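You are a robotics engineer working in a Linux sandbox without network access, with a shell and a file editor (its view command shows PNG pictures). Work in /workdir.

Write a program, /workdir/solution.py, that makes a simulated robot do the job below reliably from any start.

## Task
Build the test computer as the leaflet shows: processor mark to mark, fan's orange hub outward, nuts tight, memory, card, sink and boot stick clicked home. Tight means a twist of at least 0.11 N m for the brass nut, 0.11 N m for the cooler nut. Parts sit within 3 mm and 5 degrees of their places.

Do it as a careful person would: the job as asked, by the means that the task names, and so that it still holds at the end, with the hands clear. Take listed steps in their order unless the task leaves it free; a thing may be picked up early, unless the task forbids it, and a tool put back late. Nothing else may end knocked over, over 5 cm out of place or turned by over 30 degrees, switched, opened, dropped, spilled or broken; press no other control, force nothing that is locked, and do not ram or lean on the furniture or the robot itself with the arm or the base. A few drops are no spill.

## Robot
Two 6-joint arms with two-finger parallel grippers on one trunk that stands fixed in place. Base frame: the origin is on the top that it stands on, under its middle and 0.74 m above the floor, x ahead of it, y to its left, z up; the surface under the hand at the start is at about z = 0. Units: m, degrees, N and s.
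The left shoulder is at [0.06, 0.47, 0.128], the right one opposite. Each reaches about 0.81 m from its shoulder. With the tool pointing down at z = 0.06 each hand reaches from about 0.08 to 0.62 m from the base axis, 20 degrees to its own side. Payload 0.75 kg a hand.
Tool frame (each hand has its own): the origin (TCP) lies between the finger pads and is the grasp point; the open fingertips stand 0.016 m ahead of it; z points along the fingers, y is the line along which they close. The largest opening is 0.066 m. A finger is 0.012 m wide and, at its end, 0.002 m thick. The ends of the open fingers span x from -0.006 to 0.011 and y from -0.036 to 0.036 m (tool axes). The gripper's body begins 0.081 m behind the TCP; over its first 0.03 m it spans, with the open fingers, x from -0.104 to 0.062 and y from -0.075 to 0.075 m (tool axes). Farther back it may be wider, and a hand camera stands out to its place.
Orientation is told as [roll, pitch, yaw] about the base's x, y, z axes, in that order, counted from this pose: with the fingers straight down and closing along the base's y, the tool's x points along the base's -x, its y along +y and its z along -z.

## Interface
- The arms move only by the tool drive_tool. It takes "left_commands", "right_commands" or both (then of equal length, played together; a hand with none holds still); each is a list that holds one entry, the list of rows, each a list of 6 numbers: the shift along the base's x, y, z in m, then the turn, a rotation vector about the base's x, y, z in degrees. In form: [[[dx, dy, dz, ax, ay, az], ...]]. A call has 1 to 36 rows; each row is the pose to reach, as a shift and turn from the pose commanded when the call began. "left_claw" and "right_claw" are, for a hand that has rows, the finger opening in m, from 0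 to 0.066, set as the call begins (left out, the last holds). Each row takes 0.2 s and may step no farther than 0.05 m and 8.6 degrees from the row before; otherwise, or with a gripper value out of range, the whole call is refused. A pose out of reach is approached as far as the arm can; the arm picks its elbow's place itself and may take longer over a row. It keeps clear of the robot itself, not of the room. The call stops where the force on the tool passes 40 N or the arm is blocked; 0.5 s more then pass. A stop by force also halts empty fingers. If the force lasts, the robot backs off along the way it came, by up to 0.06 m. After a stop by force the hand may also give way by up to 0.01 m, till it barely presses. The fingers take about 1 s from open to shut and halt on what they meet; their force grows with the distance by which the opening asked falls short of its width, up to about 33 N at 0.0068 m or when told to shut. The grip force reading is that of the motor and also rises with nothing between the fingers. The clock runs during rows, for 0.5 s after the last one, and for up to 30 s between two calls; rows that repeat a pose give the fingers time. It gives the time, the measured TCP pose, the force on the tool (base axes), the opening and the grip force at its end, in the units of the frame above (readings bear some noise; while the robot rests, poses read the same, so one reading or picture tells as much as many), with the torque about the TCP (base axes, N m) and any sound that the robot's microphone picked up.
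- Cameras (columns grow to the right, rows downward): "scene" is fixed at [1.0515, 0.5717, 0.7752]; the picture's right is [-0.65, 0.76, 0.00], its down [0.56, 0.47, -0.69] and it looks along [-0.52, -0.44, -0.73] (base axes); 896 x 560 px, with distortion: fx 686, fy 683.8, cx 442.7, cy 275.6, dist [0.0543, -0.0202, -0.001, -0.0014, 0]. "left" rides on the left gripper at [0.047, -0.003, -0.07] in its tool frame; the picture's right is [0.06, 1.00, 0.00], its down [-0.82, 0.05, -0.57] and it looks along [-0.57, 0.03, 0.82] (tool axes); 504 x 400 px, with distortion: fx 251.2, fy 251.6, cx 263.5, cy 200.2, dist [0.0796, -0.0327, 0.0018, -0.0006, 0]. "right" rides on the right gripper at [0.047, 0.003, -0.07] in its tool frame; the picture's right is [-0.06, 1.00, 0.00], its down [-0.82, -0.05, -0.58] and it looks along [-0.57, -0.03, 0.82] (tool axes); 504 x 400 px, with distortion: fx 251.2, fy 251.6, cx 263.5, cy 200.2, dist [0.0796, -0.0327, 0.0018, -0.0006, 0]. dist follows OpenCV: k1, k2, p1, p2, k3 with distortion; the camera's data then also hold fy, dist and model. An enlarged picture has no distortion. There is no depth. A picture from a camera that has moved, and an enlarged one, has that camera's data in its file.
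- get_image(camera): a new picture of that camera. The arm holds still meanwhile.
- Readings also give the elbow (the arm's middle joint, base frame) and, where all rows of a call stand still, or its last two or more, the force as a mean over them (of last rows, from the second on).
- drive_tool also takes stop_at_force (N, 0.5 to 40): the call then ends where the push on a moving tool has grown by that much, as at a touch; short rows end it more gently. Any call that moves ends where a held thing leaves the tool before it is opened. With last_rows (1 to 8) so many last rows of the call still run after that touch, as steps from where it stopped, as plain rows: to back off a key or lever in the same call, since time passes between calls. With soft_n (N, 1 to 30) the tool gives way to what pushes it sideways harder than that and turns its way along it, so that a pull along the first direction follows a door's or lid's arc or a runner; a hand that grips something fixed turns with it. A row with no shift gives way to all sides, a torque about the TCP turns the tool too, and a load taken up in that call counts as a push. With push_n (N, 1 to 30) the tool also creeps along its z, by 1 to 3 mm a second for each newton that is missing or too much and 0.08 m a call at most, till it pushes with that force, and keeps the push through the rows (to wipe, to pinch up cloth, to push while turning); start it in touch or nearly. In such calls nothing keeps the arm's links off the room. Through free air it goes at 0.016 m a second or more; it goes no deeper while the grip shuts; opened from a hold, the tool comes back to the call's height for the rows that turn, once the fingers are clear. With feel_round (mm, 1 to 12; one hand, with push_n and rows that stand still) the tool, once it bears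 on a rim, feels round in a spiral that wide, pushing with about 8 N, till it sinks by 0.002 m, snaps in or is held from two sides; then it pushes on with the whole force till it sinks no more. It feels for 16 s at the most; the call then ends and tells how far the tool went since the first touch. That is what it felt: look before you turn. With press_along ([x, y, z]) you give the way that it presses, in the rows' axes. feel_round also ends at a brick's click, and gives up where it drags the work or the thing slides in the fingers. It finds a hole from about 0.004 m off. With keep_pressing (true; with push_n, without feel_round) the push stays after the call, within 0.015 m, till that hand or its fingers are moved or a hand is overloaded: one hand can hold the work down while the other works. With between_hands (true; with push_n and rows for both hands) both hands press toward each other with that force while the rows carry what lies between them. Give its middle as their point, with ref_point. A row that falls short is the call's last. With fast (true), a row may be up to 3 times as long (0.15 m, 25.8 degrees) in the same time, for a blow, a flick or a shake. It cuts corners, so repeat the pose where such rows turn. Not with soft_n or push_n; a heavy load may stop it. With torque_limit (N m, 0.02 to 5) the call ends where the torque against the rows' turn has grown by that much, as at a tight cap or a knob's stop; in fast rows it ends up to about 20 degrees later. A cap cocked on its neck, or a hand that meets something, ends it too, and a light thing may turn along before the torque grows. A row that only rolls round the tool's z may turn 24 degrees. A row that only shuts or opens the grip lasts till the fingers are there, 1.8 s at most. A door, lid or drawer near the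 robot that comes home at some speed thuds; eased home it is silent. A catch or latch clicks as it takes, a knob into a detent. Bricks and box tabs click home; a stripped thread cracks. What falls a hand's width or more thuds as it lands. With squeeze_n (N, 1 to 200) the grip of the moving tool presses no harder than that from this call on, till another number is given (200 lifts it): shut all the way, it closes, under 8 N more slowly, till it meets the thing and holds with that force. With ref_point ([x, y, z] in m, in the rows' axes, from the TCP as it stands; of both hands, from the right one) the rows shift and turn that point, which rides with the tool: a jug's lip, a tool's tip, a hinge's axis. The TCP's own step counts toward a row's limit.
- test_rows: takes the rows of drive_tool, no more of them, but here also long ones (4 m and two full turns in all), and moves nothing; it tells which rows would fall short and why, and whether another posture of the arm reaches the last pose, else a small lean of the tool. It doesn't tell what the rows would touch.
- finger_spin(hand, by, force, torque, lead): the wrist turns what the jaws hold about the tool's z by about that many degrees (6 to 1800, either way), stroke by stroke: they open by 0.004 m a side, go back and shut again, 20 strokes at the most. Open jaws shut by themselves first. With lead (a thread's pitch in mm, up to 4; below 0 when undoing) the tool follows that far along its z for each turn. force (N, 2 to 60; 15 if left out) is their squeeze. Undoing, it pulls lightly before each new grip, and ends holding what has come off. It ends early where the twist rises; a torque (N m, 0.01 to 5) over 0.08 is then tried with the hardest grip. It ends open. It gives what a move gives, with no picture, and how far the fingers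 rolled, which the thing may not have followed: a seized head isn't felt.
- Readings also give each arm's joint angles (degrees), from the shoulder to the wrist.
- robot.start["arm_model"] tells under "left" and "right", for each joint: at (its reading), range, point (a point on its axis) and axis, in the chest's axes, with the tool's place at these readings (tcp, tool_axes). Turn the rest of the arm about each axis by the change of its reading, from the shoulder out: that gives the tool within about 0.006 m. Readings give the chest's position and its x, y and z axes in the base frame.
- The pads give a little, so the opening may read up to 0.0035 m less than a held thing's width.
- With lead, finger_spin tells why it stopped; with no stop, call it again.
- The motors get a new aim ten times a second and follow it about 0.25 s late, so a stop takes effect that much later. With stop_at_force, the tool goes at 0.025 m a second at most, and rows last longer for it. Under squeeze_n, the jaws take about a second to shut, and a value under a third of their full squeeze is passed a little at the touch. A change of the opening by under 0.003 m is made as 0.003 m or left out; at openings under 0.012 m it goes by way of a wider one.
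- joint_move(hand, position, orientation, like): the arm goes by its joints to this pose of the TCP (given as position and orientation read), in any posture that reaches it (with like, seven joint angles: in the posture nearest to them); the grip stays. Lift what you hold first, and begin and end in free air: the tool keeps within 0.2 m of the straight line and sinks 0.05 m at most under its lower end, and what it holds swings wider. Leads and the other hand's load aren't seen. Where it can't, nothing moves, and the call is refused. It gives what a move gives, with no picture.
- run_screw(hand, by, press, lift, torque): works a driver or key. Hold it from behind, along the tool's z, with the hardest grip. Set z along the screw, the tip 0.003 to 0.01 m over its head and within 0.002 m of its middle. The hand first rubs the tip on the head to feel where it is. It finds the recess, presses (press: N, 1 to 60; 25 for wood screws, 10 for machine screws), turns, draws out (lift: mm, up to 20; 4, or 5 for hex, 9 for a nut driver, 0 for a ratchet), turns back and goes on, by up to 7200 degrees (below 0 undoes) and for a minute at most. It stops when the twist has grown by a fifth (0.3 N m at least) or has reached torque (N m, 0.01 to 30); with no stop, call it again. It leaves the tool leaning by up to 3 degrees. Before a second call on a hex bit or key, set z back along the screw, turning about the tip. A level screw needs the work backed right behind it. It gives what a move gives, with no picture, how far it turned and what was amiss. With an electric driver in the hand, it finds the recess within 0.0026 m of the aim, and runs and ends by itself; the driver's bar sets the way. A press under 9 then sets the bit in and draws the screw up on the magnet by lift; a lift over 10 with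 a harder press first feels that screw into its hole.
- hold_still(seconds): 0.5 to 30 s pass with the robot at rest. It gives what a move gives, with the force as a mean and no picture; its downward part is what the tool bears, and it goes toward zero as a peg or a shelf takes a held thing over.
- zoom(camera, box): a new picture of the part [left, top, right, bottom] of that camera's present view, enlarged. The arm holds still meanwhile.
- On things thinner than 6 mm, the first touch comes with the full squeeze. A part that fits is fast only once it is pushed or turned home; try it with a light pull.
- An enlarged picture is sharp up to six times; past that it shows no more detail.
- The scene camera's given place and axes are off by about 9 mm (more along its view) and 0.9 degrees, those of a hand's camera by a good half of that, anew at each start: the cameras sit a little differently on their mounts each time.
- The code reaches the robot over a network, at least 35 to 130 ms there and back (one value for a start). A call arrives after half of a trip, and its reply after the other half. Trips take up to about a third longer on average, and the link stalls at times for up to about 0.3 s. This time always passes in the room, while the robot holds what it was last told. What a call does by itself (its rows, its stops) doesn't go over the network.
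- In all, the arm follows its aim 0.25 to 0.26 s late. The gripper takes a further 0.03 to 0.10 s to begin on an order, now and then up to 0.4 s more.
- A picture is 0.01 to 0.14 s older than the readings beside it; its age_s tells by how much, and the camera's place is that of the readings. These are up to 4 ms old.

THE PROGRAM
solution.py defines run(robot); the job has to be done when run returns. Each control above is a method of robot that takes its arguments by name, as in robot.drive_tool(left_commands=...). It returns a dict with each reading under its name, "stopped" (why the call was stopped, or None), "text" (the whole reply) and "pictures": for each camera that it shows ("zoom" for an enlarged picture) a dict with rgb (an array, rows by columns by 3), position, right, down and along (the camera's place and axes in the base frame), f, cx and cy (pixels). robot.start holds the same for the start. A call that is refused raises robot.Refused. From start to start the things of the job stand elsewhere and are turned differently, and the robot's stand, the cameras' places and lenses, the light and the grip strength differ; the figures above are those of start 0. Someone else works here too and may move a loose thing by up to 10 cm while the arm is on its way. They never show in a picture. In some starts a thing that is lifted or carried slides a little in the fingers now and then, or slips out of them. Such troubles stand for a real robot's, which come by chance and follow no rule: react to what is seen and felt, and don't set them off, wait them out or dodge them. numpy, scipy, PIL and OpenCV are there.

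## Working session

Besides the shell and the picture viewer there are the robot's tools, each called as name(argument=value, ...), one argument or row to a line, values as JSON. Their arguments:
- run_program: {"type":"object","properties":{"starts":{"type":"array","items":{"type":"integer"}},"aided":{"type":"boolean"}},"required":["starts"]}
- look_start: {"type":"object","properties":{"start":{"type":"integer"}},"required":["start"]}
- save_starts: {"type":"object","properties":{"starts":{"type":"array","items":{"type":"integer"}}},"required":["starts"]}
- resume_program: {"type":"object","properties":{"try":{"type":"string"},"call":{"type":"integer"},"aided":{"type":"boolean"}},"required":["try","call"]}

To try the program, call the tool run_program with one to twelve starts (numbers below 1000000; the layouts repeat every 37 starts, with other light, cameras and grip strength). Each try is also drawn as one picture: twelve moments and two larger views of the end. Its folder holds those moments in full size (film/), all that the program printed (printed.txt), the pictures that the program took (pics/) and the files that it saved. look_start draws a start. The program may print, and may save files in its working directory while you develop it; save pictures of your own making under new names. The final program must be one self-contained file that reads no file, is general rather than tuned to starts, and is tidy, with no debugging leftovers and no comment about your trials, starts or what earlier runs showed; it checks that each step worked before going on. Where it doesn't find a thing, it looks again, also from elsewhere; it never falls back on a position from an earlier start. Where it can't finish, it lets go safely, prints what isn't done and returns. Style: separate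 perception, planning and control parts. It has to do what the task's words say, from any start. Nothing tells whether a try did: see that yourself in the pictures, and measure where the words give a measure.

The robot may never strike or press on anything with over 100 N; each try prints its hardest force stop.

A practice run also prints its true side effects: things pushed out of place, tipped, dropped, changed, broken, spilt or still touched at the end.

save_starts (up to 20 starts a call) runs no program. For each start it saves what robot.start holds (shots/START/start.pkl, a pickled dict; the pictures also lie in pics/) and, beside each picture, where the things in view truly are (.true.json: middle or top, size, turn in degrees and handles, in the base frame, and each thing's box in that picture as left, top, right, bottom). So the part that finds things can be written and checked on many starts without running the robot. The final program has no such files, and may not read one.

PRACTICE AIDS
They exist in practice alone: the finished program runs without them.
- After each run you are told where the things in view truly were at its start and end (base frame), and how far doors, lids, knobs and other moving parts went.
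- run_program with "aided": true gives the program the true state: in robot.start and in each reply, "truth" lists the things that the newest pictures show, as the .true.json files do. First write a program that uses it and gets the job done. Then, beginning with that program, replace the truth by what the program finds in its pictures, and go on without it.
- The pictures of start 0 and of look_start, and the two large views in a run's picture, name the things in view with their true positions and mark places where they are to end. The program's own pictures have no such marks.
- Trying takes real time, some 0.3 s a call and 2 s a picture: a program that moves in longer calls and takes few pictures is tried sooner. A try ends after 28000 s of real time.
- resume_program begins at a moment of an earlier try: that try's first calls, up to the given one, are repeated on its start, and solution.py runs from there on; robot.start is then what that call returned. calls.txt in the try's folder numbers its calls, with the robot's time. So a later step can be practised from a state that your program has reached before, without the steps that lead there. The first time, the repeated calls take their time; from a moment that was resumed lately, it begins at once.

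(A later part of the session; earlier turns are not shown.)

```bash
cd /workdir; cat src/c_vision.py
```

```text
# ======================================================================================
# Perception: pictures, drawings of the models, and fitting one to the other
# ======================================================================================

NEAR = 0.012


class View:
    """A picture without distortion and the camera that took it."""

    def __init__(self, picture, camera):
        self.f, self.centre = picture["f"], np.array([picture["cx"], picture["cy"]], float)
        self.rgb = np.asarray(picture["rgb"])
        if "dist" in picture:
            lens = np.array([[self.f, 0, self.centre[0]], [0, picture["fy"], self.centre[1]], [0, 0, 1]])
            self.f *= 1.04
            plain = np.array([[self.f, 0, self.centre[0]], [0, self.f, self.centre[1]], [0, 0, 1]])
            maps = cv2.initUndistortRectifyMap(lens, np.array(picture["dist"], float), None, plain,
                                               self.rgb.shape[1::-1], cv2.CV_32FC1)
            self.rgb = cv2.remap(self.rgb, *maps, cv2.INTER_CUBIC, borderMode=cv2.BORDER_REPLICATE)
        self.size = np.array(self.rgb.shape[1::-1])
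        self.camera, self.pose = camera, camera.pose
        self._tones, self._gradients = {}, {}

    def project(self, points):
        local = carry(inverse(self.pose), points)
        depth = local[..., 2]
        return local[..., :2] / np.maximum(depth, 1e-4)[..., None] * self.f + self.centre, depth

    def slopes(self, pixels):
        return (pixels - self.centre) / self.f

    def rays(self, pixels):
        slopes = self.slopes(np.asarray(pixels, float))
        return np.concatenate([slopes, np.ones_like(slopes[..., :1])], axis=-1) @ self.pose[:3, :3].T

    def on_level(self, pixels, height):
        rays = self.rays(pixels)
        return self.pose[:3, 3] + rays * (height - self.pose[2, 3]) / rays[..., 2:]

    def inside(self, pixels, margin=0):
        return ((pixels >= margin) & (pixels <= self.size - 1 - margin)).all(axis=-1)

    def tones(self, blur):
        if blur not in self._tones:
            self._tones[blur] = cv2.GaussianBlur(tone(self.rgb), (0, 0), blur)
        return self._tones[blur]

    def gradients(self, blur):
        """The steps in tone across and down the picture, on the scale of the blur."""
        if blur not in self._gradients:
            self._gradients[blur] = [cv2.Sobel(self.tones(blur), cv2.CV_32F, *order, scale=2.5 * blur / 8)
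                                     for order in ((1, 0), (0, 1))]
        return self._gradients[blur]


def camera_pose(picture):
    left, _, right = np.linalg.svd(np.array([picture["right"], picture["down"], picture["along"]], float).T)
    return pose(left @ right, picture["position"])


def tone(rgb):
    """Colours on a scale on which a change of light is nearly a constant offset."""
    return np.log(np.asarray(rgb, np.float32) + 25)


def sample(image, pixels):
    pixels = pixels.astype(np.float32)
    return cv2.remap(image, pixels[..., 0], pixels[..., 1], cv2.INTER_LINEAR, borderMode=cv2.BORDER_REPLICATE)


@dataclass
class Hits:
    depth: np.ndarray
    body: np.ndarray
    normal: np.ndarray
    colour: np.ndarray

    def shaded(self):
        return self.colour * (0.72 + 0.28 * self.normal[:, 2:])


def cast(view, pixels, bodies):
    """What the rays through these pixels meet first among bodies, a list of (shape, pose)."""
    count = len(pixels)
    hits = Hits(np.full(count, np.inf), np.full(count, -1), np.zeros((count, 3)), np.zeros((count, 3)))
    rays = view.rays(pixels)
    for index, (shape, place) in enumerate(bodies):
        corners, depth = view.project(carry(place, shape.bounds))
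        low, high = corners.min(axis=1), corners.max(axis=1)
        ahead = depth.max(axis=1) > NEAR
        cut = depth.min(axis=1) < 1e-3
        low[cut], high[cut] = -1e6, 1e6
        solids = np.flatnonzero(ahead & (high >= 0).all(axis=1) & (low <= view.size).all(axis=1))
        if not len(solids):
            continue
        low, high = low[solids], high[solids]
        near = np.flatnonzero(((pixels >= low.min(axis=0)) & (pixels <= high.max(axis=0))).all(axis=1))
        u, v = pixels[near, :1], pixels[near, 1:]
        ray, solid = np.nonzero((u >= low[:, 0]) & (u <= high[:, 0]) & (v >= low[:, 1]) & (v <= high[:, 1]))
        if not len(ray):
            continue
        ray, solid = near[ray], solids[solid]
        counts = shape.plane_count[solid]
        pair, rank = ranges(counts)
        plane = shape.first_plane[solid][pair] + rank
        normals = shape.planes[:, :3] @ place[:3, :3].T
        outside = shape.planes[:, :3] @ carry(inverse(place), view.pose[:3, 3]) + shape.planes[:, 3]
        slope = np.einsum("ij,ij->i", normals[plane], rays[ray[pair]]) + 1e-12
        reach = -outside[plane] / slope
        starts = np.cumsum(counts) - counts
        entering = np.where(slope < 0, reach, -np.inf)
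        enter = np.maximum.reduceat(entering, starts)
        leave = np.minimum.reduceat(np.where(slope < 0, np.inf, reach), starts)
        face = np.maximum.reduceat(np.where(entering == enter[pair], plane, 0), starts)
        met = np.flatnonzero((enter < leave) & (enter > NEAR) & (enter < hits.depth[ray]))
        met = met[np.argsort(-enter[met], kind="stable")]
        hits.depth[ray[met]] = enter[met]
        hits.body[ray[met]] = index
        hits.normal[ray[met]] = normals[face[met]]
        hits.colour[ray[met]] = shape.colours[solid[met]]
    return hits


@dataclass
class Outline:
    """Points on the visible edges of some bodies, and the step in colour expected across each."""
    points: np.ndarray
    tangents: np.ndarray
    steps: np.ndarray


def image_normals(view, points, tangents):
    pixels, depth = view.project(points)
    along = unit(view.project(points + 1e-4 * tangents)[0] - pixels)
    return pixels, along[:, ::-1] * [1, -1], depth


def outline(view, bodies, others, spacing, gap=1.5, limit=900):
    """Edge points of bodies, about spacing pixels apart, that neither they nor others hide."""
    eye = view.pose[:3, 3]
    found = []
    for index, (shape, place) in enumerate(bodies):
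        ends = carry(place, shape.edge_ends)
        normals = shape.edge_normals @ place[:3, :3].T
        facing = np.einsum("ijk,ik->ij", normals, eye - ends[:, 0]) > 0
        sharp = (normals[:, 0] * normals[:, 1]).sum(axis=1) < 0.85
        pixels, depth = view.project(ends)
        wanted = np.where(sharp, facing.any(axis=1), facing[:, 0] != facing[:, 1]) & (depth.max(axis=1) > NEAR)
        wanted &= (depth.min(axis=1) < NEAR) | ((pixels.max(axis=1) > 0) & (pixels.min(axis=1) < view.size)).all(axis=1)
        span = ends[:, 1] - ends[:, 0]
        sight = unit(ends.mean(axis=1) - eye)
        length = np.linalg.norm(np.cross(span, sight), axis=1) * view.f / np.maximum(depth.mean(axis=1), 0.06)
        scatter = (np.arange(len(length)) * 0.618) % 1
        counts = np.where(wanted & (length > 0.5), np.floor(length / spacing + scatter), 0).astype(int)
        edge, rank = ranges(counts)
        points = ends[edge, 0] + span[edge] * ((rank + 0.5) / counts[edge])[:, None]
        found.append((points, unit(span[edge]), np.full(len(edge), index)))
    points, tangents, body = (np.concatenate(column) for column in zip(*found))
    pixels, normals, depth = image_normals(view, points, tangents)
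    keep = np.flatnonzero(view.inside(pixels, 4) & (depth > NEAR))
    if len(keep) > 2 * limit:
        keep = keep[np.linspace(0, len(keep) - 1, 2 * limit).astype(int)]
    count = len(keep)
    sides = np.concatenate([pixels[keep] - gap * normals[keep], pixels[keep] + gap * normals[keep]])
    hits = cast(view, sides, bodies + others)
    met = np.isfinite(hits.depth)
    spots = eye + view.rays(sides) * np.where(met, hits.depth, 0)[:, None]
    own = np.tile(points[keep], (2, 1))
    on_face = met & (np.abs(((spots - own) * hits.normal).sum(axis=1)) < 0.15 * MM)
    on_face &= (np.linalg.norm(spots - own, axis=1) < 12 * gap * np.tile(depth[keep], 2) / view.f)
    on_face &= hits.body == np.tile(body[keep], 2)
    hidden = ~on_face & (hits.depth < np.tile(depth[keep], 2) - 0.5 * MM - 4 * gap * np.tile(depth[keep], 2) / view.f)
    first, second = slice(0, count), slice(count, None)
    colours = tone(hits.shaded())
    steps = np.where((met[first] & met[second])[:, None], colours[second] - colours[first], 0)
    flat = ((hits.normal[first] * hits.normal[second]).sum(axis=1) > 0.9) & (np.abs(steps).max(axis=1) < 0.03)
    flat &= np.abs(((spots[first] - spots[second]) * hits.normal[first]).sum(axis=1)) < 2 * MM
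    good = (on_face[first] | on_face[second]) & ~hidden[first] & ~hidden[second] & ~flat
    return Outline(points[keep[good]], tangents[keep[good]], steps[good])


def edge_strength(changes, steps):
    """How well changes of tone (..., points, offsets, 3) suit the steps that the model expects."""
    size = np.linalg.norm(changes, axis=-1)
    expected = np.linalg.norm(steps, axis=-1)[:, None]
    agreement = np.einsum("...ijk,ik->...ij", changes, unit(steps)) / (size + 1e-6)
    certainty = np.clip((expected - 0.35) / 0.7, 0, 1)
    return size * (1 - certainty + certainty * np.clip(0.4 + agreement, 0, 1))


def nearby_edges(view, pixels, normals, steps, reach, blur):
    """Edges along each normal within reach: their offsets and strengths (zero where there is none)."""
    offsets = np.arange(-reach - 2, reach + 3) * max(1.0, blur * 0.75)
    line = pixels[:, None] + offsets[None, :, None] * normals[:, None]
    side = 1.5 * blur * normals[:, None, ::-1] * [1, -1]
    image = view.tones(blur)
    profile = sample(image, line) + sample(image, line + side) + sample(image, line - side)
    strength = edge_strength((profile[:, 2:] - profile[:, :-2]) / 3, steps)
    before, middle, after = strength[:, :-2], strength[:, 1:-1], strength[:, 2:]
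    peak = (middle > before) & (middle >= after)
    fraction = np.where(peak, 0.5 * (before - after) / np.minimum(before - 2 * middle + after, -1e-9), 0)
    return offsets[2:-2] + fraction * (offsets[1] - offsets[0]), np.where(peak, middle, 0)


def motion_rows(view, points, normals, centre):
    """Pixels that each point moves along its normal for a shift and a turn about centre."""
    pixels, depth = view.project(points)
    pull = np.c_[normals, -(normals * view.slopes(pixels)).sum(axis=1)] * (view.f / depth)[:, None]
    pull = pull @ view.pose[:3, :3].T
    return np.c_[pull, np.cross(points - centre, pull)]


def spread(shifts, turns):
    """Covariance of a pose from standard deviations in millimetres and degrees."""
    return np.diag(np.r_[np.broadcast_to(shifts, 3) * MM, np.broadcast_to(turns, 3) * DEG] ** 2) + 1e-14 * np.eye(6)


def motion(step, centre):
    return shift(step[:3]) @ turn_about(step[3:], centre)


def tracer(view, bodies, others):
    """A function that draws the outline of bodies after a change of their pose."""
    return lambda change, spacing, limit: outline(view, [(shape, change @ place) for shape, place in bodies],
                                                  others, spacing, limit=limit)


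def finger_tracer(view, tool, opening):
    """The same for the edges along which the dark fingers stand out in their own camera's picture."""
    shares = np.linspace(0.04, 0.96, 24)[:, None, None]
    ends = np.concatenate([FINGER_EDGES * [1, side, 1] + Y * side * opening / 2 for side in (1, -1)])
    inner = np.repeat([[0.002, side * (opening / 2 + 0.005), -0.005] for side in (1, -1)], len(FINGER_EDGES), axis=0)

    def trace(change, spacing, limit):
        place = change @ tool
        points = carry(place, ends[:, 0] + shares * (ends[:, 1] - ends[:, 0])).reshape(-1, 3)
        tangents = np.tile(unit(ends[:, 1] - ends[:, 0]) @ place[:3, :3].T, (len(shares), 1))
        pixels, normals, depth = image_normals(view, points, tangents)
        inward = ((view.project(carry(place, np.tile(inner, (len(shares), 1))))[0] - pixels) * normals).sum(axis=1)
        seen = view.inside(pixels, 6) & (depth > NEAR)
        return Outline(points[seen], tangents[seen], -np.sign(inward[seen, None]) * np.ones(3))
    return trace


@dataclass
class Fit:
    """A rigid correction about a centre, how sure it is, and how well the pictures bear it out."""
    step: np.ndarray
    centre: np.ndarray
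    information: np.ndarray
    support: float
    count: int
    surprise: float

    @property
    def change(self):
        return motion(self.step, self.centre)


def edge_scores(view, edges, steps, centre, blur):
    """For each trial step: the summed strength of the picture's edges under the moved outline."""
    turns = Rotation.from_rotvec(steps[:, 3:]).as_matrix()
    to_camera = view.pose[:3, :3].T
    origin = (centre + steps[:, :3] - view.pose[:3, 3]) @ to_camera.T
    local = (to_camera @ turns).astype(np.float32) @ (edges.points - centre).T.astype(np.float32)
    local += origin[:, :, None]
    scale = view.f / np.maximum(local[:, 2], NEAR)
    u, v = local[:, 0] * scale + np.float32(view.centre[0]), local[:, 1] * scale + np.float32(view.centre[1])
    normals = image_normals(view, edges.points, edges.tangents)[1].astype(np.float32)
    across, down = (cv2.remap(image, u.astype(np.float32), v.astype(np.float32), cv2.INTER_LINEAR)
                    for image in view.gradients(blur))
    changes = across * normals[:, :1] + down * normals[:, 1:]
    lengthwise = np.abs(across * normals[:, 1:] - down * normals[:, :1]).sum(axis=2).T
    strength = np.maximum(edge_strength(changes.transpose(1, 0, 2), edges.steps.astype(np.float32)) - 0.3 * lengthwise, 0)
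    return (strength / (strength + 0.25)).sum(axis=0)


def search(view, edges, centre, prior, random, tries=1200, keep=30):
    """The likeliest steps within the prior, found by narrowing a cloud of trial steps on ever sharper pictures."""
    if len(edges.points) < 6:
        return np.zeros((1, 6))
    rows = motion_rows(view, edges.points, image_normals(view, edges.points, edges.tangents)[1], centre)
    root = np.linalg.cholesky(prior)
    sizes, axes = np.linalg.eigh((rows @ root).T @ (rows @ root) / len(rows))
    pixels, basis = np.sqrt(np.maximum(sizes, 1e-9)), root @ axes
    if pixels.max() < 1.0:
        return np.zeros((1, 6))
    blur = max(1.0, np.round(np.prod(np.sort(np.maximum(pixels, 1))[-3:]) ** (1 / 3) / 3))
    cloud = random.normal(size=(2 * tries, 6)) * np.where(pixels > blur / 2, 1.15, 0.3)
    cloud[0] = 0
    for _ in range(12):
        scores = edge_scores(view, edges, cloud @ basis.T, centre, blur) / len(rows)
        best = cloud[np.argsort(-(scores - 0.002 * (cloud ** 2).sum(axis=1)))]
        best = distinct(best[:8 * keep], pixels, 0.8 * blur)[:keep]
        if blur <= 1 and len(cloud) < tries:
            break
        jitter = np.minimum(0.6 * blur / pixels, 0.5)
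        blur = max(1.0, np.floor(blur / 1.4))
        parents = best[(random.random(tries // 2) ** 2 * len(best)).astype(int)]
        cloud = np.concatenate([best, parents + random.normal(size=parents.shape) * jitter])
    return distinct(best, pixels, 4)[:3] @ basis.T


def distinct(ranked, scales, distance):
    """The ranked points without those that lie close to a better one."""
    close = np.linalg.norm((ranked[:, None] - ranked[None]) * scales, axis=2) < distance
    kept = []
    for index in range(len(ranked)):
        if not close[index, kept].any():
            kept.append(index)
    return ranked[kept]


def polish(view, trace, centre, prior, step, reaches=(4, 3, 3, 2, 2)):
    """Least squares of the distances between the model's edges and the picture's, under the prior."""
    firmness = np.linalg.inv(prior)
    for stage, reach in enumerate(reaches):
        if stage in (0, 2):
            drawn = motion(step, centre)
            edges = trace(drawn, 3, 450)
            if len(edges.points) < 6:
                return Fit(np.zeros(6), centre, np.zeros((6, 6)), 0.0, 0, 0.0)
        change = motion(step, centre) @ inverse(drawn)
        points = carry(change, edges.points)
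        pixels, normals, depth = image_normals(view, points, edges.tangents @ change[:3, :3].T)
        offsets, strength = nearby_edges(view, pixels, normals, edges.steps, int(reach) + 1, 0.8)
        strength = strength / (strength + 0.12) * (strength > 0.025)
        pick = np.arange(len(points)), (strength * np.exp(-2 * (offsets / reach) ** 2)).argmax(axis=1)
        miss = offsets[pick]
        weight = strength[pick] / (1 + (miss / (0.25 * reach)) ** 2) ** 2 / (0.4 * reach) ** 2
        rows = motion_rows(view, points, normals, centre + step[:3])
        information = rows.T @ (rows * weight[:, None])
        step = step + np.linalg.solve(information + firmness, rows.T @ (weight * miss) - firmness @ step)
    tolerance = np.clip(0.18 * MM * view.f / depth, 0.8, 1.2)
    support = (np.minimum(strength[pick] / 0.4, 1) * np.exp(-0.5 * (miss / tolerance) ** 2)).mean()
    return Fit(step, centre, information, support, len(points), np.sqrt(step @ firmness @ step))


def best_fit(fits):
    most = max(found.count for found in fits) + 1
    return max(fits, key=lambda found: found.support * (found.count / most) ** 0.3 - 0.004 * found.surprise ** 2)


def fit(view, trace, centre, prior, effort=1):
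    """The rigid correction that makes a traced outline agree best with the view; more effort for wide priors."""
    random = np.random.default_rng(0)
    edges = trace(at(), 5, 260)
    steps = [step for _ in range(effort) for step in search(view, edges, centre, prior, random)]
    best = best_fit([polish(view, trace, centre, prior, step) for step in steps])
    if effort > 1:
        steps = search(view, trace(best.change, 5, 260), centre + best.step[:3], prior / 9, random)
        best = best_fit([best] + [polish(view, trace, centre, prior, best.step + step) for step in steps])
    return best


@dataclass
class Sighting:
    """A pose, the doubt left, and how well the edges, the colours and how many of the views bear it out."""
    place: np.ndarray
    doubt: np.ndarray
    support: float
    colours: float
    witnesses: int

    @property
    def merit(self):
        return self.support + 0.12 * self.colours


def fit_in_all(sights, shape, place, prior):
    """Fit a shape in several views in turn, twice over."""
    def fit_in(sight, doubt, effort):
        centre = carry(place, (shape.low + shape.high) / 2)
        return fit(sight.view, tracer(sight.view, [(shape, place)], sight.bodies), centre, doubt + spread(0.7, 0.3), effort)

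    for doubt, effort in ((prior, 2), (prior / 4, 1)):
        for sight in sights:
            found = fit_in(sight, doubt, effort)
            if found.count >= 25 and found.support > 0.35:
                place = found.change @ place
                doubt = np.linalg.inv(np.linalg.inv(doubt) + np.linalg.solve(np.eye(6) + found.information @ spread(1, 1.5),
                                                                             found.information))
    fits = [fit_in(sight, spread(0.3, 0.3), 1) for sight in sights]
    note("all", dd(at(), place), [(round(found.support, 2), found.count) for found in fits]) if DEBUG else None
    weights = np.sqrt([found.count for found in fits]) + 1e-6
    colours = [sight.score(shape, place[:3, :3], place[None, :3, 3])[0] for sight in sights]
    return Sighting(place, doubt, np.average([found.support for found in fits], weights=weights),
                    np.average(colours, weights=weights), sum(found.count >= 25 and found.support > 0.42 for found in fits))


def likeness(tones, expected, light, hue):
    """The log-likelihood of tones where others are expected, with some scatter in lightness and in hue. Shadows darken."""
    miss = tones - expected
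    level = miss.mean(axis=-1)
    tint = ((miss - level[..., None]) ** 2).sum(axis=-1)
    level = level / (light + 0.07 * (level < 0))
    return -8 * np.log1p(level ** 2 / 15) - 3 * np.log1p(tint / hue ** 2 / 4) - np.log(light * hue ** 2)


class Clues:
    """What a view shows beyond the bodies that are known to be in it."""
    STEP = 3

    def __init__(self, view, bodies):
        self.view, self.bodies, self._favours = view, bodies, {}
        self.tones = view.tones(1.0)[::self.STEP, ::self.STEP]
        size = self.tones.shape[:2]
        self.pixels = np.indices(size)[::-1].reshape(2, -1).T * float(self.STEP)
        hits = cast(view, self.pixels, bodies)
        met = np.isfinite(hits.depth)
        misses = self.tones.reshape(-1, 3) - tone(hits.shaded())
        self.balance = np.median(misses[met], axis=0) if met.any() else np.zeros(3)
        model = np.c_[tone(hits.shaded()) + self.balance, np.full((len(met), 2), (0.4, 0.12))]
        surfaces = np.unique(hits.colour @ [1, 256, 65536] + 0.5 * (hits.normal[:, 2] > 0.7), return_inverse=True)[1]
        for surface in np.flatnonzero(np.bincount(surfaces) > 300):
            chosen = surfaces == surface
            usual = np.median(misses[chosen], axis=0)
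            rest = misses[chosen] - usual
            model[chosen, :3] += usual - self.balance
            model[chosen, 3] = 0.05 + 1.5 * np.median(np.abs(rest.mean(axis=1)))
            model[chosen, 4] = 0.035 + 1.5 * np.median(rest.std(axis=1))
        model = model.reshape(*size, 5).astype(np.float32)
        shifted = (np.roll(model, way, (0, 1)) for way in ((0, 0), (1, 0), (-1, 0), (0, 1), (0, -1)))
        self.known = np.max([likeness(self.tones, each[..., :3], each[..., 3], each[..., 4]) for each in shifted], axis=0)
        self.known[~met.reshape(size)] = 4
        self.depth = hits.depth.reshape(size)

    def explain(self, body):
        """Leave what a body shows to it alone."""
        depth = cast(self.view, self.pixels, [body]).depth.reshape(self.depth.shape)
        self.known[depth < self.depth + MM] = np.inf
        self.depth, self._favours = np.minimum(self.depth, depth), {}

    def suits(self, tones, colours):
        expected = tone(0.88 * np.asarray(colours))
        return likeness(tones, expected + self.balance, 0.33, 0.045 + 0.4 * expected.std(axis=-1))

    def favour(self, colour):
        """How much better each pixel suits a colour, with or without glare, than what is known to be there."""
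        if colour not in self._favours:
            glaring = 0.25 * np.array(colour) + 200 if colour in SHINY else np.array(colour) + 35
            suits = np.maximum(self.suits(self.tones, colour), self.suits(self.tones, glaring) - 0.5)
            self._favours[colour] = np.clip(suits - self.known, -2.5, 2.5)
        return self._favours[colour]

    def _cells(self, pixels):
        column, row = np.moveaxis(np.round(np.clip(pixels, 0, self.view.size - self.STEP) / self.STEP).astype(int), -1, 0)
        return row, column

    def stirred(self, shape, points, width):
        """Those of some points round which, within a width, a shape's colours show, the most distinct patches first."""
        pixels, depth = self.view.project(points)
        favour = np.max([self.favour(colour) for colour in set(map(tuple, shape.colours))], axis=0)
        sums = cv2.integral((favour > 0.5).astype(np.uint8))

        def share(half):
            reach = (half * self.view.f / np.maximum(depth, 0.05))[:, None]
            (top, left), (bottom, right) = self._cells(pixels - reach), self._cells(pixels + reach)
            return (sums[bottom, right] - sums[top, right] - sums[bottom, left] + sums[top, left]) / (2 * reach[:, 0] / self.STEP) ** 2

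        inner = share(0.5 * width)
        chosen = np.flatnonzero((depth > NEAR) & (inner > 0.12))
        return chosen[np.argsort((share(1.5 * width) - inner)[chosen])]

    def contest(self, shape, places):
        """How well each of some poses of a shape suits the view, summed over the pixels where their colours differ."""
        hits = [cast(self.view, self.pixels, [(shape, place)]) for place in places]
        colours = np.array([hit.colour for hit in hits])
        telling = np.all([hit.depth < self.depth.ravel() for hit in hits], axis=0) & (np.ptp(colours, axis=0).max(axis=1) > 50)
        suits = self.suits(self.tones.reshape(-1, 3)[telling], colours[:, telling])
        return np.clip(suits - suits.mean(axis=0), -1, 1).sum(axis=1), telling.sum()

    def score(self, shape, axes, positions, contrast=0.0):
        """How well the view bears out a shape with these axes at each of some positions, and nothing like it round it.
        With contrast it counts for the shape if what is round it is quite unlike it."""
        points, normals, owners = shape.patches
        facing = np.maximum(unit(self.view.pose[:3, 3] - positions) @ (normals @ axes.T).T, 0)
        shown = facing.max(axis=0) > 0.1
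        pixels, depth = self.view.project(positions[:, None] + points[shown] @ axes.T)
        cells = self._cells(pixels)
        weights = facing[:, shown] * (self.view.inside(pixels) & (depth > NEAR) & (depth < self.depth[cells] + 4 * MM))
        colours, which = np.unique(shape.colours[owners[shown]], axis=0, return_inverse=True)
        favours = np.array([self.favour(tuple(colour)) for colour in colours])
        scores = (favours[(which.ravel(), *cells)] * weights).sum(axis=1) / np.sqrt(weights.sum(axis=1) * facing.sum(axis=1) + 1e-6)
        good = np.flatnonzero(scores > 0.2)
        if len(good):
            ways = np.array([rot(Z * turn)[0, :2] for turn in np.arange(0, 360, 22.5) * DEG])
            rim = np.take_along_axis(pixels[good], (pixels[good] @ ways.T).argmax(axis=1)[..., None], axis=1)
            ring = rim + ways * (2 * self.STEP + 0.08 * np.ptp(rim, axis=1).max(axis=1))[:, None, None]
            around = favours.max(axis=0)[self._cells(ring)]
            scores[good] -= np.maximum(around, 0).mean(axis=1) * np.minimum(scores[good] / 2, 1)
            scores[good] += contrast * np.clip(-around, 0, 1.5).mean(axis=1)
        return scores


class Relief:
    """The height of some bodies over the table."""
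    CELL = 2 * MM

    def __init__(self, bodies, low, high):
        self.low = low
        self.heights = np.zeros(((high - low) / self.CELL).astype(int)[::-1] + 1, np.float32)
        solids = [carry(place, solid.corners * MM) for shape, place in bodies for solid in shape.solids]
        for corners in sorted(solids, key=lambda corners: corners[:, 2].max()):
            plan = cv2.convexHull(np.round((corners[:, :2] - low) / self.CELL).astype(np.int32))
            cv2.fillConvexPoly(self.heights, plan, float(corners[:, 2].max()))

    def under(self, points):
        cells = np.clip(np.round((points[..., :2] - self.low) / self.CELL), 0, np.array(self.heights.shape[::-1]) - 1).astype(int)
        return self.heights[cells[..., 1], cells[..., 0]]


def resting(relief, shape, axes, spots, tilts):
    """How a shape comes to rest over each of some spots: for each tilt, its axes, its positions and whether they are uneven."""
    middle = (shape.low + shape.high) / 2
    points = np.concatenate([shape.patches[0], shape.skin[::len(shape.skin) // 60 + 1]]) - middle
    turned = [rot(tilt) @ axes for tilt in tilts]
    levels, uneven = [], []
    for each in turned:
        offsets = points @ each.T
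        grounds = relief.under(spots[:, None] + 0.85 * offsets[:, :2])
        levels.append((grounds - offsets[:, 2]).max(axis=1))
        uneven.append(np.ptp(grounds, axis=1) > 2 * MM)
    lowest = np.argmin(np.array(levels) + 0.004 * np.linalg.norm(tilts, axis=1)[:, None], axis=0)
    for index in np.unique(np.r_[0, lowest]):
        chosen = (lowest == index) | (index == 0)
        yield turned[index], np.c_[spots, levels[index]][chosen] - turned[index] @ middle, uneven[index][chosen]


def landings(relief, shape, place):
    """Where a shape may end that falls straight down: on the highest things under it, or past them."""
    points = carry(place, shape.skin)
    drops = np.maximum(points[:, 2] - relief.under(points), 0)
    steps = np.unique(np.round(np.percentile(drops, (0, 1, 8)) / (3 * MM)))
    return [shift(-Z * step * 3 * MM) @ place for step in steps[steps > 0]]


def likely_places(clues, relief, shape, attitudes, tilts, spots, count):
    """The poses that the clues bear out best, among those of a shape resting at some spots in some attitudes."""
    middle, size = (shape.low + shape.high) / 2, np.linalg.norm(shape.high - shape.low)
    stirred = clues.stirred(shape, np.c_[spots, relief.under(spots) + 0.25 * size], 0.5 * size)
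    spots, found = spots[stirred[:500 if len(tilts) > 1 and size < 0.04 else 2000]], []
    for attitude in attitudes if len(spots) else []:
        for axes, positions, uneven in resting(relief, shape, attitude, spots, tilts):
            scores = clues.score(shape, axes, positions, 0.7) - 0.4 * uneven - 9 * (positions[:, 2] > 0.15)
            found += [(scores[index], pose(axes, positions[index])) for index in np.argsort(-scores)[:20 * count]
                      if scores[index] > 0.4]
    found.sort(key=lambda entry: -entry[0])
    kept = []
    for _, place in found:
        if len(kept) == count:
            break
        if all(np.linalg.norm(carry(place, middle) - carry(other, middle)) > 0.3 * size
               or np.trace(place[:3, :3].T @ other[:3, :3]) < 2.6 for other in kept):
            kept.append(place)
    return kept
```

```bash
cd /workdir; cat src/f_eyes.py src/e_estimate.py
```

```text
# ======================================================================================
# Perception: taking pictures and finding the things in them
# ======================================================================================

JOSTLED = spread((0.5, 0.5, 0.05), (0.02, 0.02, 0.2))
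SHOVED = spread((45, 45, 0.05), (0.02, 0.02, 8))
ASTRAY = spread((3, 3, 2), (4, 4, 6))
TUMBLED = spread((4, 4, 4), (9, 9, 10))
TILTS = np.array([0 * X] + [rot(Z * turn * DEG) @ X * tilt * DEG for tilt in (8, 18, 30, 45) for turn in range(0, 360, 45)])
BENCH_LOW, BENCH_HIGH = np.array([-0.33, -0.56]), np.array([0.22, 0.56])


def first_look(robot):
    """The readings and the pictures once the arms have come to rest."""
    readings = robot.hold_still(seconds=2)
    return {**readings, "pictures": {name: robot.get_image(camera=name)["pictures"][name] for name in ("scene", *SIDES)}}


class Eyes:
    """Takes pictures and lets them correct the estimate."""

    def __init__(self, robot, world, start):
        self.robot, self.world, self.estimate = robot, world, world.estimate
        cameras = {"scene": world.scene, **{name: arm.camera for name, arm in world.arms.items()}}
        self.plain = {name: View(start["pictures"][name], camera) for name, camera in cameras.items()}

    def view(self, name, points=None, closest=6.0):
        """A picture from the scene camera or a hand's, enlarged on some points if they are given."""
        plain = self.plain[name]
        size, middle = plain.size, plain.size / 2
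        if points is not None:
            plain.pose = plain.camera.pose
            pixels = plain.project(points)[0]
            size = plain.size * np.clip(1.1 * (np.ptp(pixels, axis=0) / plain.size).max(), 1 / closest, 1)
            middle = np.clip((pixels.min(axis=0) + pixels.max(axis=0)) / 2, size / 2, plain.size - size / 2)
        box = np.round(np.r_[middle - size / 2, middle + size / 2]).astype(int).tolist()
        for _ in range(3):
            picture = self.robot.zoom(camera=name, box=box)["pictures"]["zoom"]
            crept = 0 if name == "scene" else self.world.arms[name].read_camera(picture)
            note("crept", crept / MM) if crept > 0.6 * MM else None
            if crept < 1.2 * MM:
                break
        return View(picture, plain.camera)

    def close_up(self, name, shape, places, margin=0.025):
        corners = np.concatenate([carry(place, shape.corners) for place in places])
        return self.view(name, np.concatenate([corners + margin * way for way in (X, -X, Y, -Y)]))

    def occluders(self, view, things):
        bodies = self.world.bodies(things) + [(PLINTH, arm.shoulder.pose) for arm in self.world.arms.values()]
        for arm in self.world.arms.values():
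            own = view.camera is arm.camera
            bodies += hand_bodies(arm.tool.pose, arm.opening)[:4] if own else arm.bodies()
        return bodies

    def match(self, view, root, things, effort=1):
        view.pose = view.camera.pose
        trace = tracer(view, [thing.body for thing in things], self.occluders(view, things))
        points = trace(at(), 8, 100).points
        centre = points.mean(axis=0) if len(points) else root.pose[:3, 3]
        return fit(view, trace, centre, self.estimate.doubt(root, view.camera, centre), effort)

    def measure(self, view, root, things=None, slack=None, effort=1, least=0.45):
        """Fit things that hang together with root, which may have moved by slack. Tells whether they were seen."""
        things = self.world.family(root) if things is None else things
        if slack is not None:
            self.estimate.loosen(root, slack)
        found = self.match(view, root, things, effort)
        seen = found.count >= 25 and found.support >= least and found.surprise < 7
        note("measure", view, root, things, found, seen)
        if seen:
            self.estimate.update(root, view.camera, found)
        elif slack is not None:
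            self.estimate.loosen(root, -slack)
        view.pose = view.camera.pose
        return seen

    def measure_fingers(self, view, arm, effort=1):
        """Learn where the camera sits on the hand from the fingers in its picture."""
        view.pose, centre = arm.camera.pose, arm.tool.pose[:3, 3]
        found = fit(view, finger_tracer(view, arm.tool.pose, arm.opening), centre,
                    self.estimate.doubt(arm.tool, arm.camera, centre), effort)
        note("fingers", view, arm.tool, [], found, found.support > 0.6)
        if found.support > 0.6:
            found.information /= 4
            self.estimate.update(arm.tool, arm.camera, found)
        return found.support > 0.6

    def fixtures(self, without=()):
        """The trays and what stands untouched in their holders."""
        world = self.world
        return [world.table] + [thing for thing in world.things[2:]
                                if thing.known and thing.parent is world.table and thing not in without and not thing.moved]

    def bearings(self, view, base, part):
        """Fit what is round a part's place on a base. Tells whether that was seen."""
        world = self.world
        if base is world.table:
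            return self.measure(view, base, self.fixtures([part]))
        on_frame = [thing for thing in world.family(world.frame) if thing is not part]
        on_board = [thing for thing in on_frame if world.board in thing.lineage()]
        seen = bool(on_board) and self.measure(view, world.board, on_board)
        if base is world.frame:
            self.estimate.loosen(world.board, JOSTLED * bool(on_board))
            seen |= self.measure(view, base, [thing for thing in on_frame if thing not in on_board])
        return seen

    def inspect(self, camera, part, base, slack=None, places=(), effort=1, least=0.45):
        """One picture of a part, of other places for it and of what is round them. Tells what of it was seen."""
        view = self.close_up(camera, part.shape, (part.pose, *places), 0.025 if effort < 5 else 0.06)
        placed = base is not None and self.bearings(view, base, part)
        return placed, self.measure(view, part, slack=slack, effort=effort, least=least)

    def find_frame(self):
        """Find the frame anew in the scene camera's view, even if it has been moved."""
        frame = self.world.frame
        view = self.close_up("scene", frame.shape, [frame.pose], 0.06)
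        return any(self.measure(view, frame, slack=slack, effort=effort, least=0.5) for slack, effort in ((16 * JOSTLED, 3), (SHOVED, 12)))

    def confirm(self, camera, part, slack=World.RESTING):
        """Whether a part that no hand holds is seen about where it is thought to be."""
        self.estimate.loosen(self.world.frame, JOSTLED)
        return self.inspect(camera, part, part.parent, slack)[1] or self.inspect(camera, part, part.parent, ASTRAY, effort=3)[1]

    def guesses(self, clues, part, near, reach, fallen):
        """Poses that a view suggests for a part within reach of a point. Fallen parts may lie any way."""
        kind, spacing = part.kind, np.clip(part.kind.size / 3.5, 3.5 * MM, 12 * MM)
        spots = np.array(list(product(*map(np.arange, BENCH_LOW, BENCH_HIGH, [spacing] * 2))))
        spots = spots[np.linalg.norm(spots - near[:2], axis=1) < reach]
        attitudes = [axes for axes in kind.attitudes if fallen or not kind.stands or axes[2, 2] > 0.99]
        relief = Relief(self.world.bodies([part]), BENCH_LOW, BENCH_HIGH)
        if kind.stands and not fallen:
            spots = spots[relief.under(spots) < (TRAY_RIM + 1) * MM]
        found = likely_places(clues, relief, part.shape, attitudes, TILTS if fallen else TILTS[:1], spots, 10 if fallen else 8)
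        across, up = 0.7 * spacing / MM, max(0.5 * spacing / MM, 2.5) if fallen else 1
        doubt = spread((across, across, up), (8, 8, 10) if fallen else (1, 1, 10))
        haunts = part.haunts + [place for last in part.haunts[-1:] for place in landings(relief, part.shape, last)]
        return found + [place for place in haunts if np.linalg.norm(place[:2, 3] - near[:2]) < reach + kind.size], doubt

    def spot(self, camera, view, parts, near, reach, fallen=False, ruled_out=()):
        """Look in a view for parts whose places aren't known, but not at points that have been ruled out."""
        if not parts:
            return
        clues = Clues(view, self.occluders(view, []))
        for other in self.world.parts:
            if other.known and any(other.kind.size == part.kind.size for part in parts):
                clues.explain(other.body)
        for part in parts:
            last = part.pose
            guesses, doubt = self.guesses(clues, part, near, reach, fallen)
            guesses = [place for place in guesses if all(
                np.linalg.norm(carry(place, part.kind.middle) - point) > 0.012 for point in ruled_out)]
            if self.pick_out(camera, clues, part, guesses, doubt):
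                part.known, part.moved = True, part.moved or np.abs(part.pose - last)[:3, 3].max() > 3 * MM
                clues.explain(part.body)
            else:
                part.local = last

    def sight_of(self, camera, part):
        """A picture of where a part seems to lie, with the camera's place put right by the things round it."""
        view = self.close_up(camera, part.shape, [part.pose], 0.045)
        self.measure(view, self.world.table, self.fixtures([part]))
        self.measure(view, self.world.frame, slack=JOSTLED)
        return Clues(view, self.occluders(view, [part]))

    def locate(self, part, sights):
        """Settle from several pictures how a part lies. Tells whether they bear it out."""
        guesses, doubt = [part.pose], TUMBLED + spread(40 * part.kind.size, 0)
        for sight in sights[:2]:
            guesses += self.guesses(sight, part, part.middle, 0.015 + 0.3 * part.kind.size, True)[0][:6]
        best = max((fit_in_all(sights, part.shape, place, doubt) for place in guesses),
                   key=lambda found: found.merit + 0.03 * found.place[2, 2])
        flipped = [best.place @ turn_about(axis * np.pi, part.kind.middle) for axis in (X, Y, Z)]
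        best = max([best] + [fit_in_all(sights, part.shape, place, doubt) for place in flipped if part.kind.size > 0.04],
                   key=lambda found: found.merit - 0.01 * (found is not best))
        place = part.kind.righted(best.place)
        note("locate", part.name, len(guesses), best.support, best.colours, best.witnesses, dd(at(), place))
        self.estimate.attach(part, self.world.table, place, restated(best.doubt + spread(0.7, 0.5), place[:3, :3].T, part.kind.middle))
        miscoloured = best.colours < -0.7 and (best.support < 0.7 or part.kind.screws)
        return best.support + 0.06 * np.clip(best.colours, 0, 1) > 0.52 and not miscoloured and best.witnesses >= 2

    def pick_out(self, camera, clues, part, guesses, doubt):
        """Fit a part at each guessed pose, and try the best fits in a picture of their own."""
        def put(place, share):
            self.estimate.attach(part, self.world.table, place, restated(doubt * share, place[:3, :3].T, part.kind.middle))

        fits, rivals = [], {other.shape for other in self.world.parts if other.kind.size == part.kind.size}
        for guess in guesses:
            put(guess, 1)
            found = self.match(clues.view, part, [part], 4 if part.kind.size > 0.1 else 2)
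            place = found.change @ guess
            colours = {shape: clues.score(shape, place[:3, :3], place[None, :3, 3], 0.2)[0] for shape in rivals}
            note("guess", part.name, np.round(place[:3, 3] / MM), found.support, found.count, colours[part.shape], max(colours.values())) if found.support > 0.45 else None
            coloured = max(colours, key=colours.get) is part.shape and colours[part.shape] > (0.5 if found.count < 150 else -1)
            coloured |= found.count >= 150 and found.support > 0.7 and len(rivals) == 1
            in_view = clues.view.inside(clues.view.project(carry(place, part.shape.corners))[0]).mean() > 0.7
            if found.count >= 10 and found.support > 0.52 and coloured and in_view:
                fits.append((found.support + 0.1 * colours[part.shape], place))
        for _, place in sorted(fits, key=lambda entry: -entry[0])[:3]:
            put(place, 0.2)
            if self.measure(self.close_up(camera, part.shape, [place], 0.015), part, [part], effort=2, least=0.52):
                return True
        return False

    def tell_apart(self, camera, part):
        """Turn a part into that one of its look-alike poses whose colours suit a picture. Tells whether the picture settles it."""
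        view = self.close_up(camera, part.shape, [part.pose], 0.03)
        self.measure(view, part, slack=World.RESTING)
        scores, count = Clues(view, self.occluders(view, [part])).contest(part.shape, [part.pose @ turn for turn in part.kind.twins])
        second, best = np.sort(scores)[-2:]
        note("twins", part.name, camera, scores, count)
        settled = count > 25 and best - second > 0.6 * count / len(scores) * 2
        if settled and scores.argmax():
            self.estimate.attach(part, part.parent, part.local @ part.kind.twins[scores.argmax()], 4 * World.RESTING)
        return settled
# ======================================================================================
# Perception: one joint estimate of where the arms, the cameras and the things truly are
# ======================================================================================


class Node:
    """A pose relative to a parent. Its error is a shift and a turn in its own axes."""

    def __init__(self, parent, local):
        self.parent, self.local, self.errors = parent, local, None

    @property
    def pose(self):
        return self.local if self.parent is None else self.parent.pose @ self.local

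    def lineage(self):
        return [self] + (self.parent.lineage() if self.parent else [])

    def effect(self, centre):
        """The shift at centre and the turn that each of its six errors causes."""
        place = self.pose
        axes = place[:3, :3]
        return np.block([[axes, np.cross(axes.T, centre - place[:3, 3]).T], [np.zeros((3, 3)), axes]])

    def correct(self, step):
        self.local = self.local @ pose(rot(step[3:]), step[:3])


class Linkage(Node):
    """An arm from the shoulder to the tool. Its errors are the offsets of the joints' readings."""

    def __init__(self, parent):
        super().__init__(parent, at())
        self.joints, self.offsets = np.zeros(6), np.zeros(6)

    def effect(self, centre):
        base = self.parent.pose
        return np.kron(np.eye(2), base[:3, :3]) @ self.posture.jacobian(carry(inverse(base), centre))

    def correct(self, step):
        self.offsets = self.offsets + step
        self.place(self.joints)

    def place(self, joints):
        self.joints, self.posture = joints, posture(joints + self.offsets)
        self.local = self.posture.tool


class Thing(Node):
    def __init__(self, name, shape, parent, local, kind=None):
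        super().__init__(parent, local)
        self.name, self.shape, self.kind = name, shape, kind
        self.known, self.moved, self.holder, self.haunts = True, False, None, []

    @property
    def body(self):
        return self.shape, self.pose

    @property
    def middle(self):
        return carry(self.pose, (self.shape.low + self.shape.high) / 2)


class Estimate:
    """A Kalman filter over the errors of a tree of nodes."""

    def __init__(self):
        self.nodes, self.covariance = [], np.zeros((0, 0))

    def add(self, node, doubt):
        node.errors = slice(len(self.covariance), len(self.covariance) + 6)
        self.nodes.append(node)
        self.covariance = np.pad(self.covariance, (0, 6))
        self.loosen(node, doubt)
        return node

    def loosen(self, node, doubt):
        self.covariance[node.errors, node.errors] += doubt

    def fade(self, node, share):
        self.covariance[node.errors] *= share
        self.covariance[:, node.errors] *= share

    def attach(self, node, parent, local, doubt):
        node.parent, node.local = parent, local
        self.fade(node, 0)
        self.loosen(node, doubt)

    def rows(self, node, reference, centre):
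        rows = np.zeros((6, len(self.covariance)))
        for sign, end in ((1, node), (-1, reference)):
            for link in end.lineage():
                rows[:, link.errors] += sign * link.effect(centre)
        return rows

    def doubt(self, node, reference, centre):
        """The covariance of one node's pose as seen from another."""
        rows = self.rows(node, reference, centre)
        return rows @ self.covariance @ rows.T + spread(0.02, 0.01)

    def update(self, node, reference, found):
        """Take in a fit of node that was made, under the present doubt, in pictures from reference."""
        rows = self.rows(node, reference, found.centre)
        cross = self.covariance @ rows.T
        prior = rows @ cross + spread(0.02, 0.01)
        information = np.linalg.solve(np.eye(6) + found.information @ spread(0.1, 0.06), found.information)
        errors = cross @ np.linalg.solve(prior, found.step)
        self.covariance -= cross @ np.linalg.solve(np.eye(6) + information @ prior, information) @ cross.T
        self.covariance = (self.covariance + self.covariance.T) / 2
        for each in self.nodes:
            each.correct(errors[each.errors])


def restated(doubt, axes, centre=np.zeros(3)):
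    """A covariance about centre and along axes, both given in a node's frame, as one of the node's errors."""
    change = np.block([[axes, np.cross(axes.T, -centre).T], [np.zeros((3, 3)), axes]])
    return change @ doubt @ change.T


class Arm:
    """What is believed about one arm, its hand and its camera."""
    WOBBLE, CREEP = spread(0.7, 0.15), spread(0.35, 0.06)

    def __init__(self, name, estimate, stand, start):
        self.name, self.estimate, self.side = name, estimate, SIDES[name]
        self.nominal = shift(SHOULDER * [1, self.side, 1])
        self.shoulder = estimate.add(Node(stand, self.nominal), spread((3, 3, 1.5), (0.2, 0.2, 0.1)))
        self.linkage = estimate.add(Linkage(self.shoulder), np.diag(np.radians([1.2, 0.5, 0.6, 3, 1.3, 2.7]) ** 2))
        self.tool = estimate.add(Node(self.linkage, at()), self.WOBBLE)
        self.mount = inverse(read_tool(start, name)) @ camera_pose(start["pictures"][name])
        self.camera = estimate.add(Node(self.tool, self.mount), spread((4, 4, 6.5), 0.4))
        self.opening, self.tried = WIDEST, []
        self.first_reading, self.skew, self.skew_doubt = read_tool(start, name), np.zeros(6), spread(0.6, 0.1)
        self.read(start)

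    @property
    def joints(self):
        return self.linkage.joints

    def read(self, reply):
        self.reading, self.fresh = read_tool(reply, self.name), True
        self._move(read_joints(reply, self.name), self.reading)
        self.opening = reply[self.name + "_opening"]

    def read_camera(self, picture):
        """The arm may creep on after a call, which the place of its camera shows. Tells by how much it has.
        That place is told with a steady skew in the base's axes, which is learnt from the first picture after each reading."""
        before, tool = self.tool.pose[:3, 3], camera_pose(picture) @ inverse(self.mount)
        rows = np.eye(6) - np.kron(np.eye(2), tool[:3, :3] @ self.first_reading[:3, :3].T)
        if self.fresh:
            miss, cross = np.r_[difference(self.reading, tool)] - rows @ self.skew, self.skew_doubt @ rows.T
            outlying = max(miss @ np.linalg.solve(rows @ cross + self.CREEP, miss) / 4, 1)
            gain = cross @ np.linalg.inv(rows @ cross + outlying * self.CREEP)
            self.skew, self.skew_doubt, self.fresh = self.skew + gain @ miss, self.skew_doubt - gain @ cross.T, False
        self._move(self.joints, motion(-rows @ self.skew, tool[:3, 3]) @ tool)
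        return np.linalg.norm(self.tool.pose[:3, 3] - before)

    def _move(self, joints, tool):
        """Take in new readings. What the joint offsets don't explain changes as the arm moves."""
        joints = refined(joints, inverse(self.nominal) @ tool)
        travel = np.linalg.norm(joints - self.joints)
        if travel > 0.1 * DEG:
            share = np.exp(-travel / (40 * DEG))
            self.estimate.fade(self.tool, share)
            self.estimate.loosen(self.tool, (1 - share ** 2) * self.WOBBLE + spread(0.1, 0.03))
            self.tool.local = between(at(), self.tool.local, share)
        self.linkage.place(joints)

    def joints_for(self, tools):
        """The joint readings at which the tool truly has these poses, and the arm's stretch there."""
        joints, stretch = solve(inverse(self.shoulder.pose) @ tools @ inverse(self.tool.local))
        return joints - self.linkage.offsets, stretch

    def links_at(self, joints):
        base = self.shoulder.pose
        upper, fore, tool = posture(joints + self.linkage.offsets).links
        return base @ upper, base @ fore, base @ tool @ self.tool.local

    def bodies(self, joints=None):
        *links, tool = self.links_at(self.joints if joints is None else joints)
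        return hand_bodies(tool, self.opening) + list(zip(LINKS, links))


class World:
    """The arms, the scene camera and the kit. The trays' place on the table is the frame of reference."""
    RESTING = spread((0.5, 0.5, 0.15), (0.4, 0.4, 0.7))

    def __init__(self, start):
        self.estimate = estimate = Estimate()
        self.table = estimate.add(Thing("trays", trays(), None, at()), spread(0, 0))
        self.stand = estimate.add(Node(self.table, at(-470)), spread((70, 70, 3), (0.2, 0.2, 2)))
        self.scene = estimate.add(Node(self.stand, camera_pose(start["pictures"]["scene"])), spread(9, 0.7))
        self.arms = {name: Arm(name, estimate, self.stand, start) for name in SIDES}
        self.things = [self.table]
        self.leaflet = self._add("leaflet", leaflet(), at())
        self.frame = self._add("frame", frame(), at(), doubt=spread((1, 1, 0.1), (0.05, 0.05, 0.4)))
        self.board = self._part("main board", BOARD, at(67, -320, 19.6))
        self.brass_nuts = [self._part("brass nut", BRASS_NUT) for _ in range(3)]
        self.cooler_nuts = [self._part("cooler nut", COOLER_NUT) for _ in range(2)]
        self.coin = self._part("coin cell", COIN, at(147, 412, 4))
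        self.sink = self._part("chipset sink", SINK)
        self.processor = self._part("processor", PROCESSOR, at(83, 235, 12))
        self.contact_frame = self._part("contact frame", CONTACT_FRAME, at(7, 240, 12))
        self.cooler = self._part("tower cooler", COOLER, at(-90, 375, 4))
        self.fan = self._part("fan", FAN, at(-90, 235, 4))
        self.memory = [self._part("memory stick", MEMORY, at(45, y, 4) @ pose(rot(X * -1.85 * DEG))) for y in (380, 418)]
        self.card = self._part("video card", CARD, at(-113, -340, 4))
        self.boot_stick = self._part("boot stick", BOOT_STICK, at(90, 348, 4))
        self.drives = [self._part("slim drive", DRIVE, at(10, y, 4)) for y in (300, 340)]

    def _add(self, name, shape, place, kind=None, doubt=RESTING):
        self.things.append(self.estimate.add(Thing(name, shape, self.table, place, kind), doubt))
        return self.things[-1]

    def _part(self, name, kind, holder=None):
        """A part that is first looked for in its holder on a tray, if it has one."""
        part = self._add(name, kind.shape, at(60, 320) if holder is None else holder, kind)
        if holder is not None:
            part.holder, part.haunts = holder, [holder]
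        part.known = holder is not None
        return part

    @property
    def parts(self):
        return [thing for thing in self.things if thing.kind]

    @property
    def unknown(self):
        return sorted((part for part in self.parts if not part.known), key=lambda part: -part.kind.size)

    def other(self, arm):
        return next(each for each in self.arms.values() if each is not arm)

    def holder(self, part):
        return next((arm for arm in self.arms.values() if part.parent is arm.tool), None)

    def family(self, root):
        """A node's things: itself and all that rides on it."""
        return [thing for thing in self.things if thing.known and root in thing.lineage()]

    def bodies(self, without=()):
        return [thing.body for thing in self.things if thing.known and thing not in without]

    def obstacles(self, without=()):
        """What the arms keep clear of, the table first."""
        return self.bodies(without) + [(BEHIND_LEAFLET, self.leaflet.pose)]


@dataclass(eq=False)
class Seat:
    """Where a part is to end, relative to the thing that takes it. The heel is the point of its foot that goes in first."""
    base: Thing
    local: np.ndarray
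    heel: np.ndarray = field(default_factory=lambda: np.zeros(3))

    @property
    def pose(self):
        return self.base.pose @ self.local

    @property
    def heelward(self):
        return unit(self.pose[:3, :3] @ self.heel)

    def slanted(self, angle, ahead=0.0):
        """The seat for a part whose heel lies somewhat ahead of its place while its other end is still raised."""
        back = unit(self.heel)
        return replace(self, local=self.local @ shift(-back * ahead) @ turn_about(np.cross(Z, back) * angle, self.heel))
```

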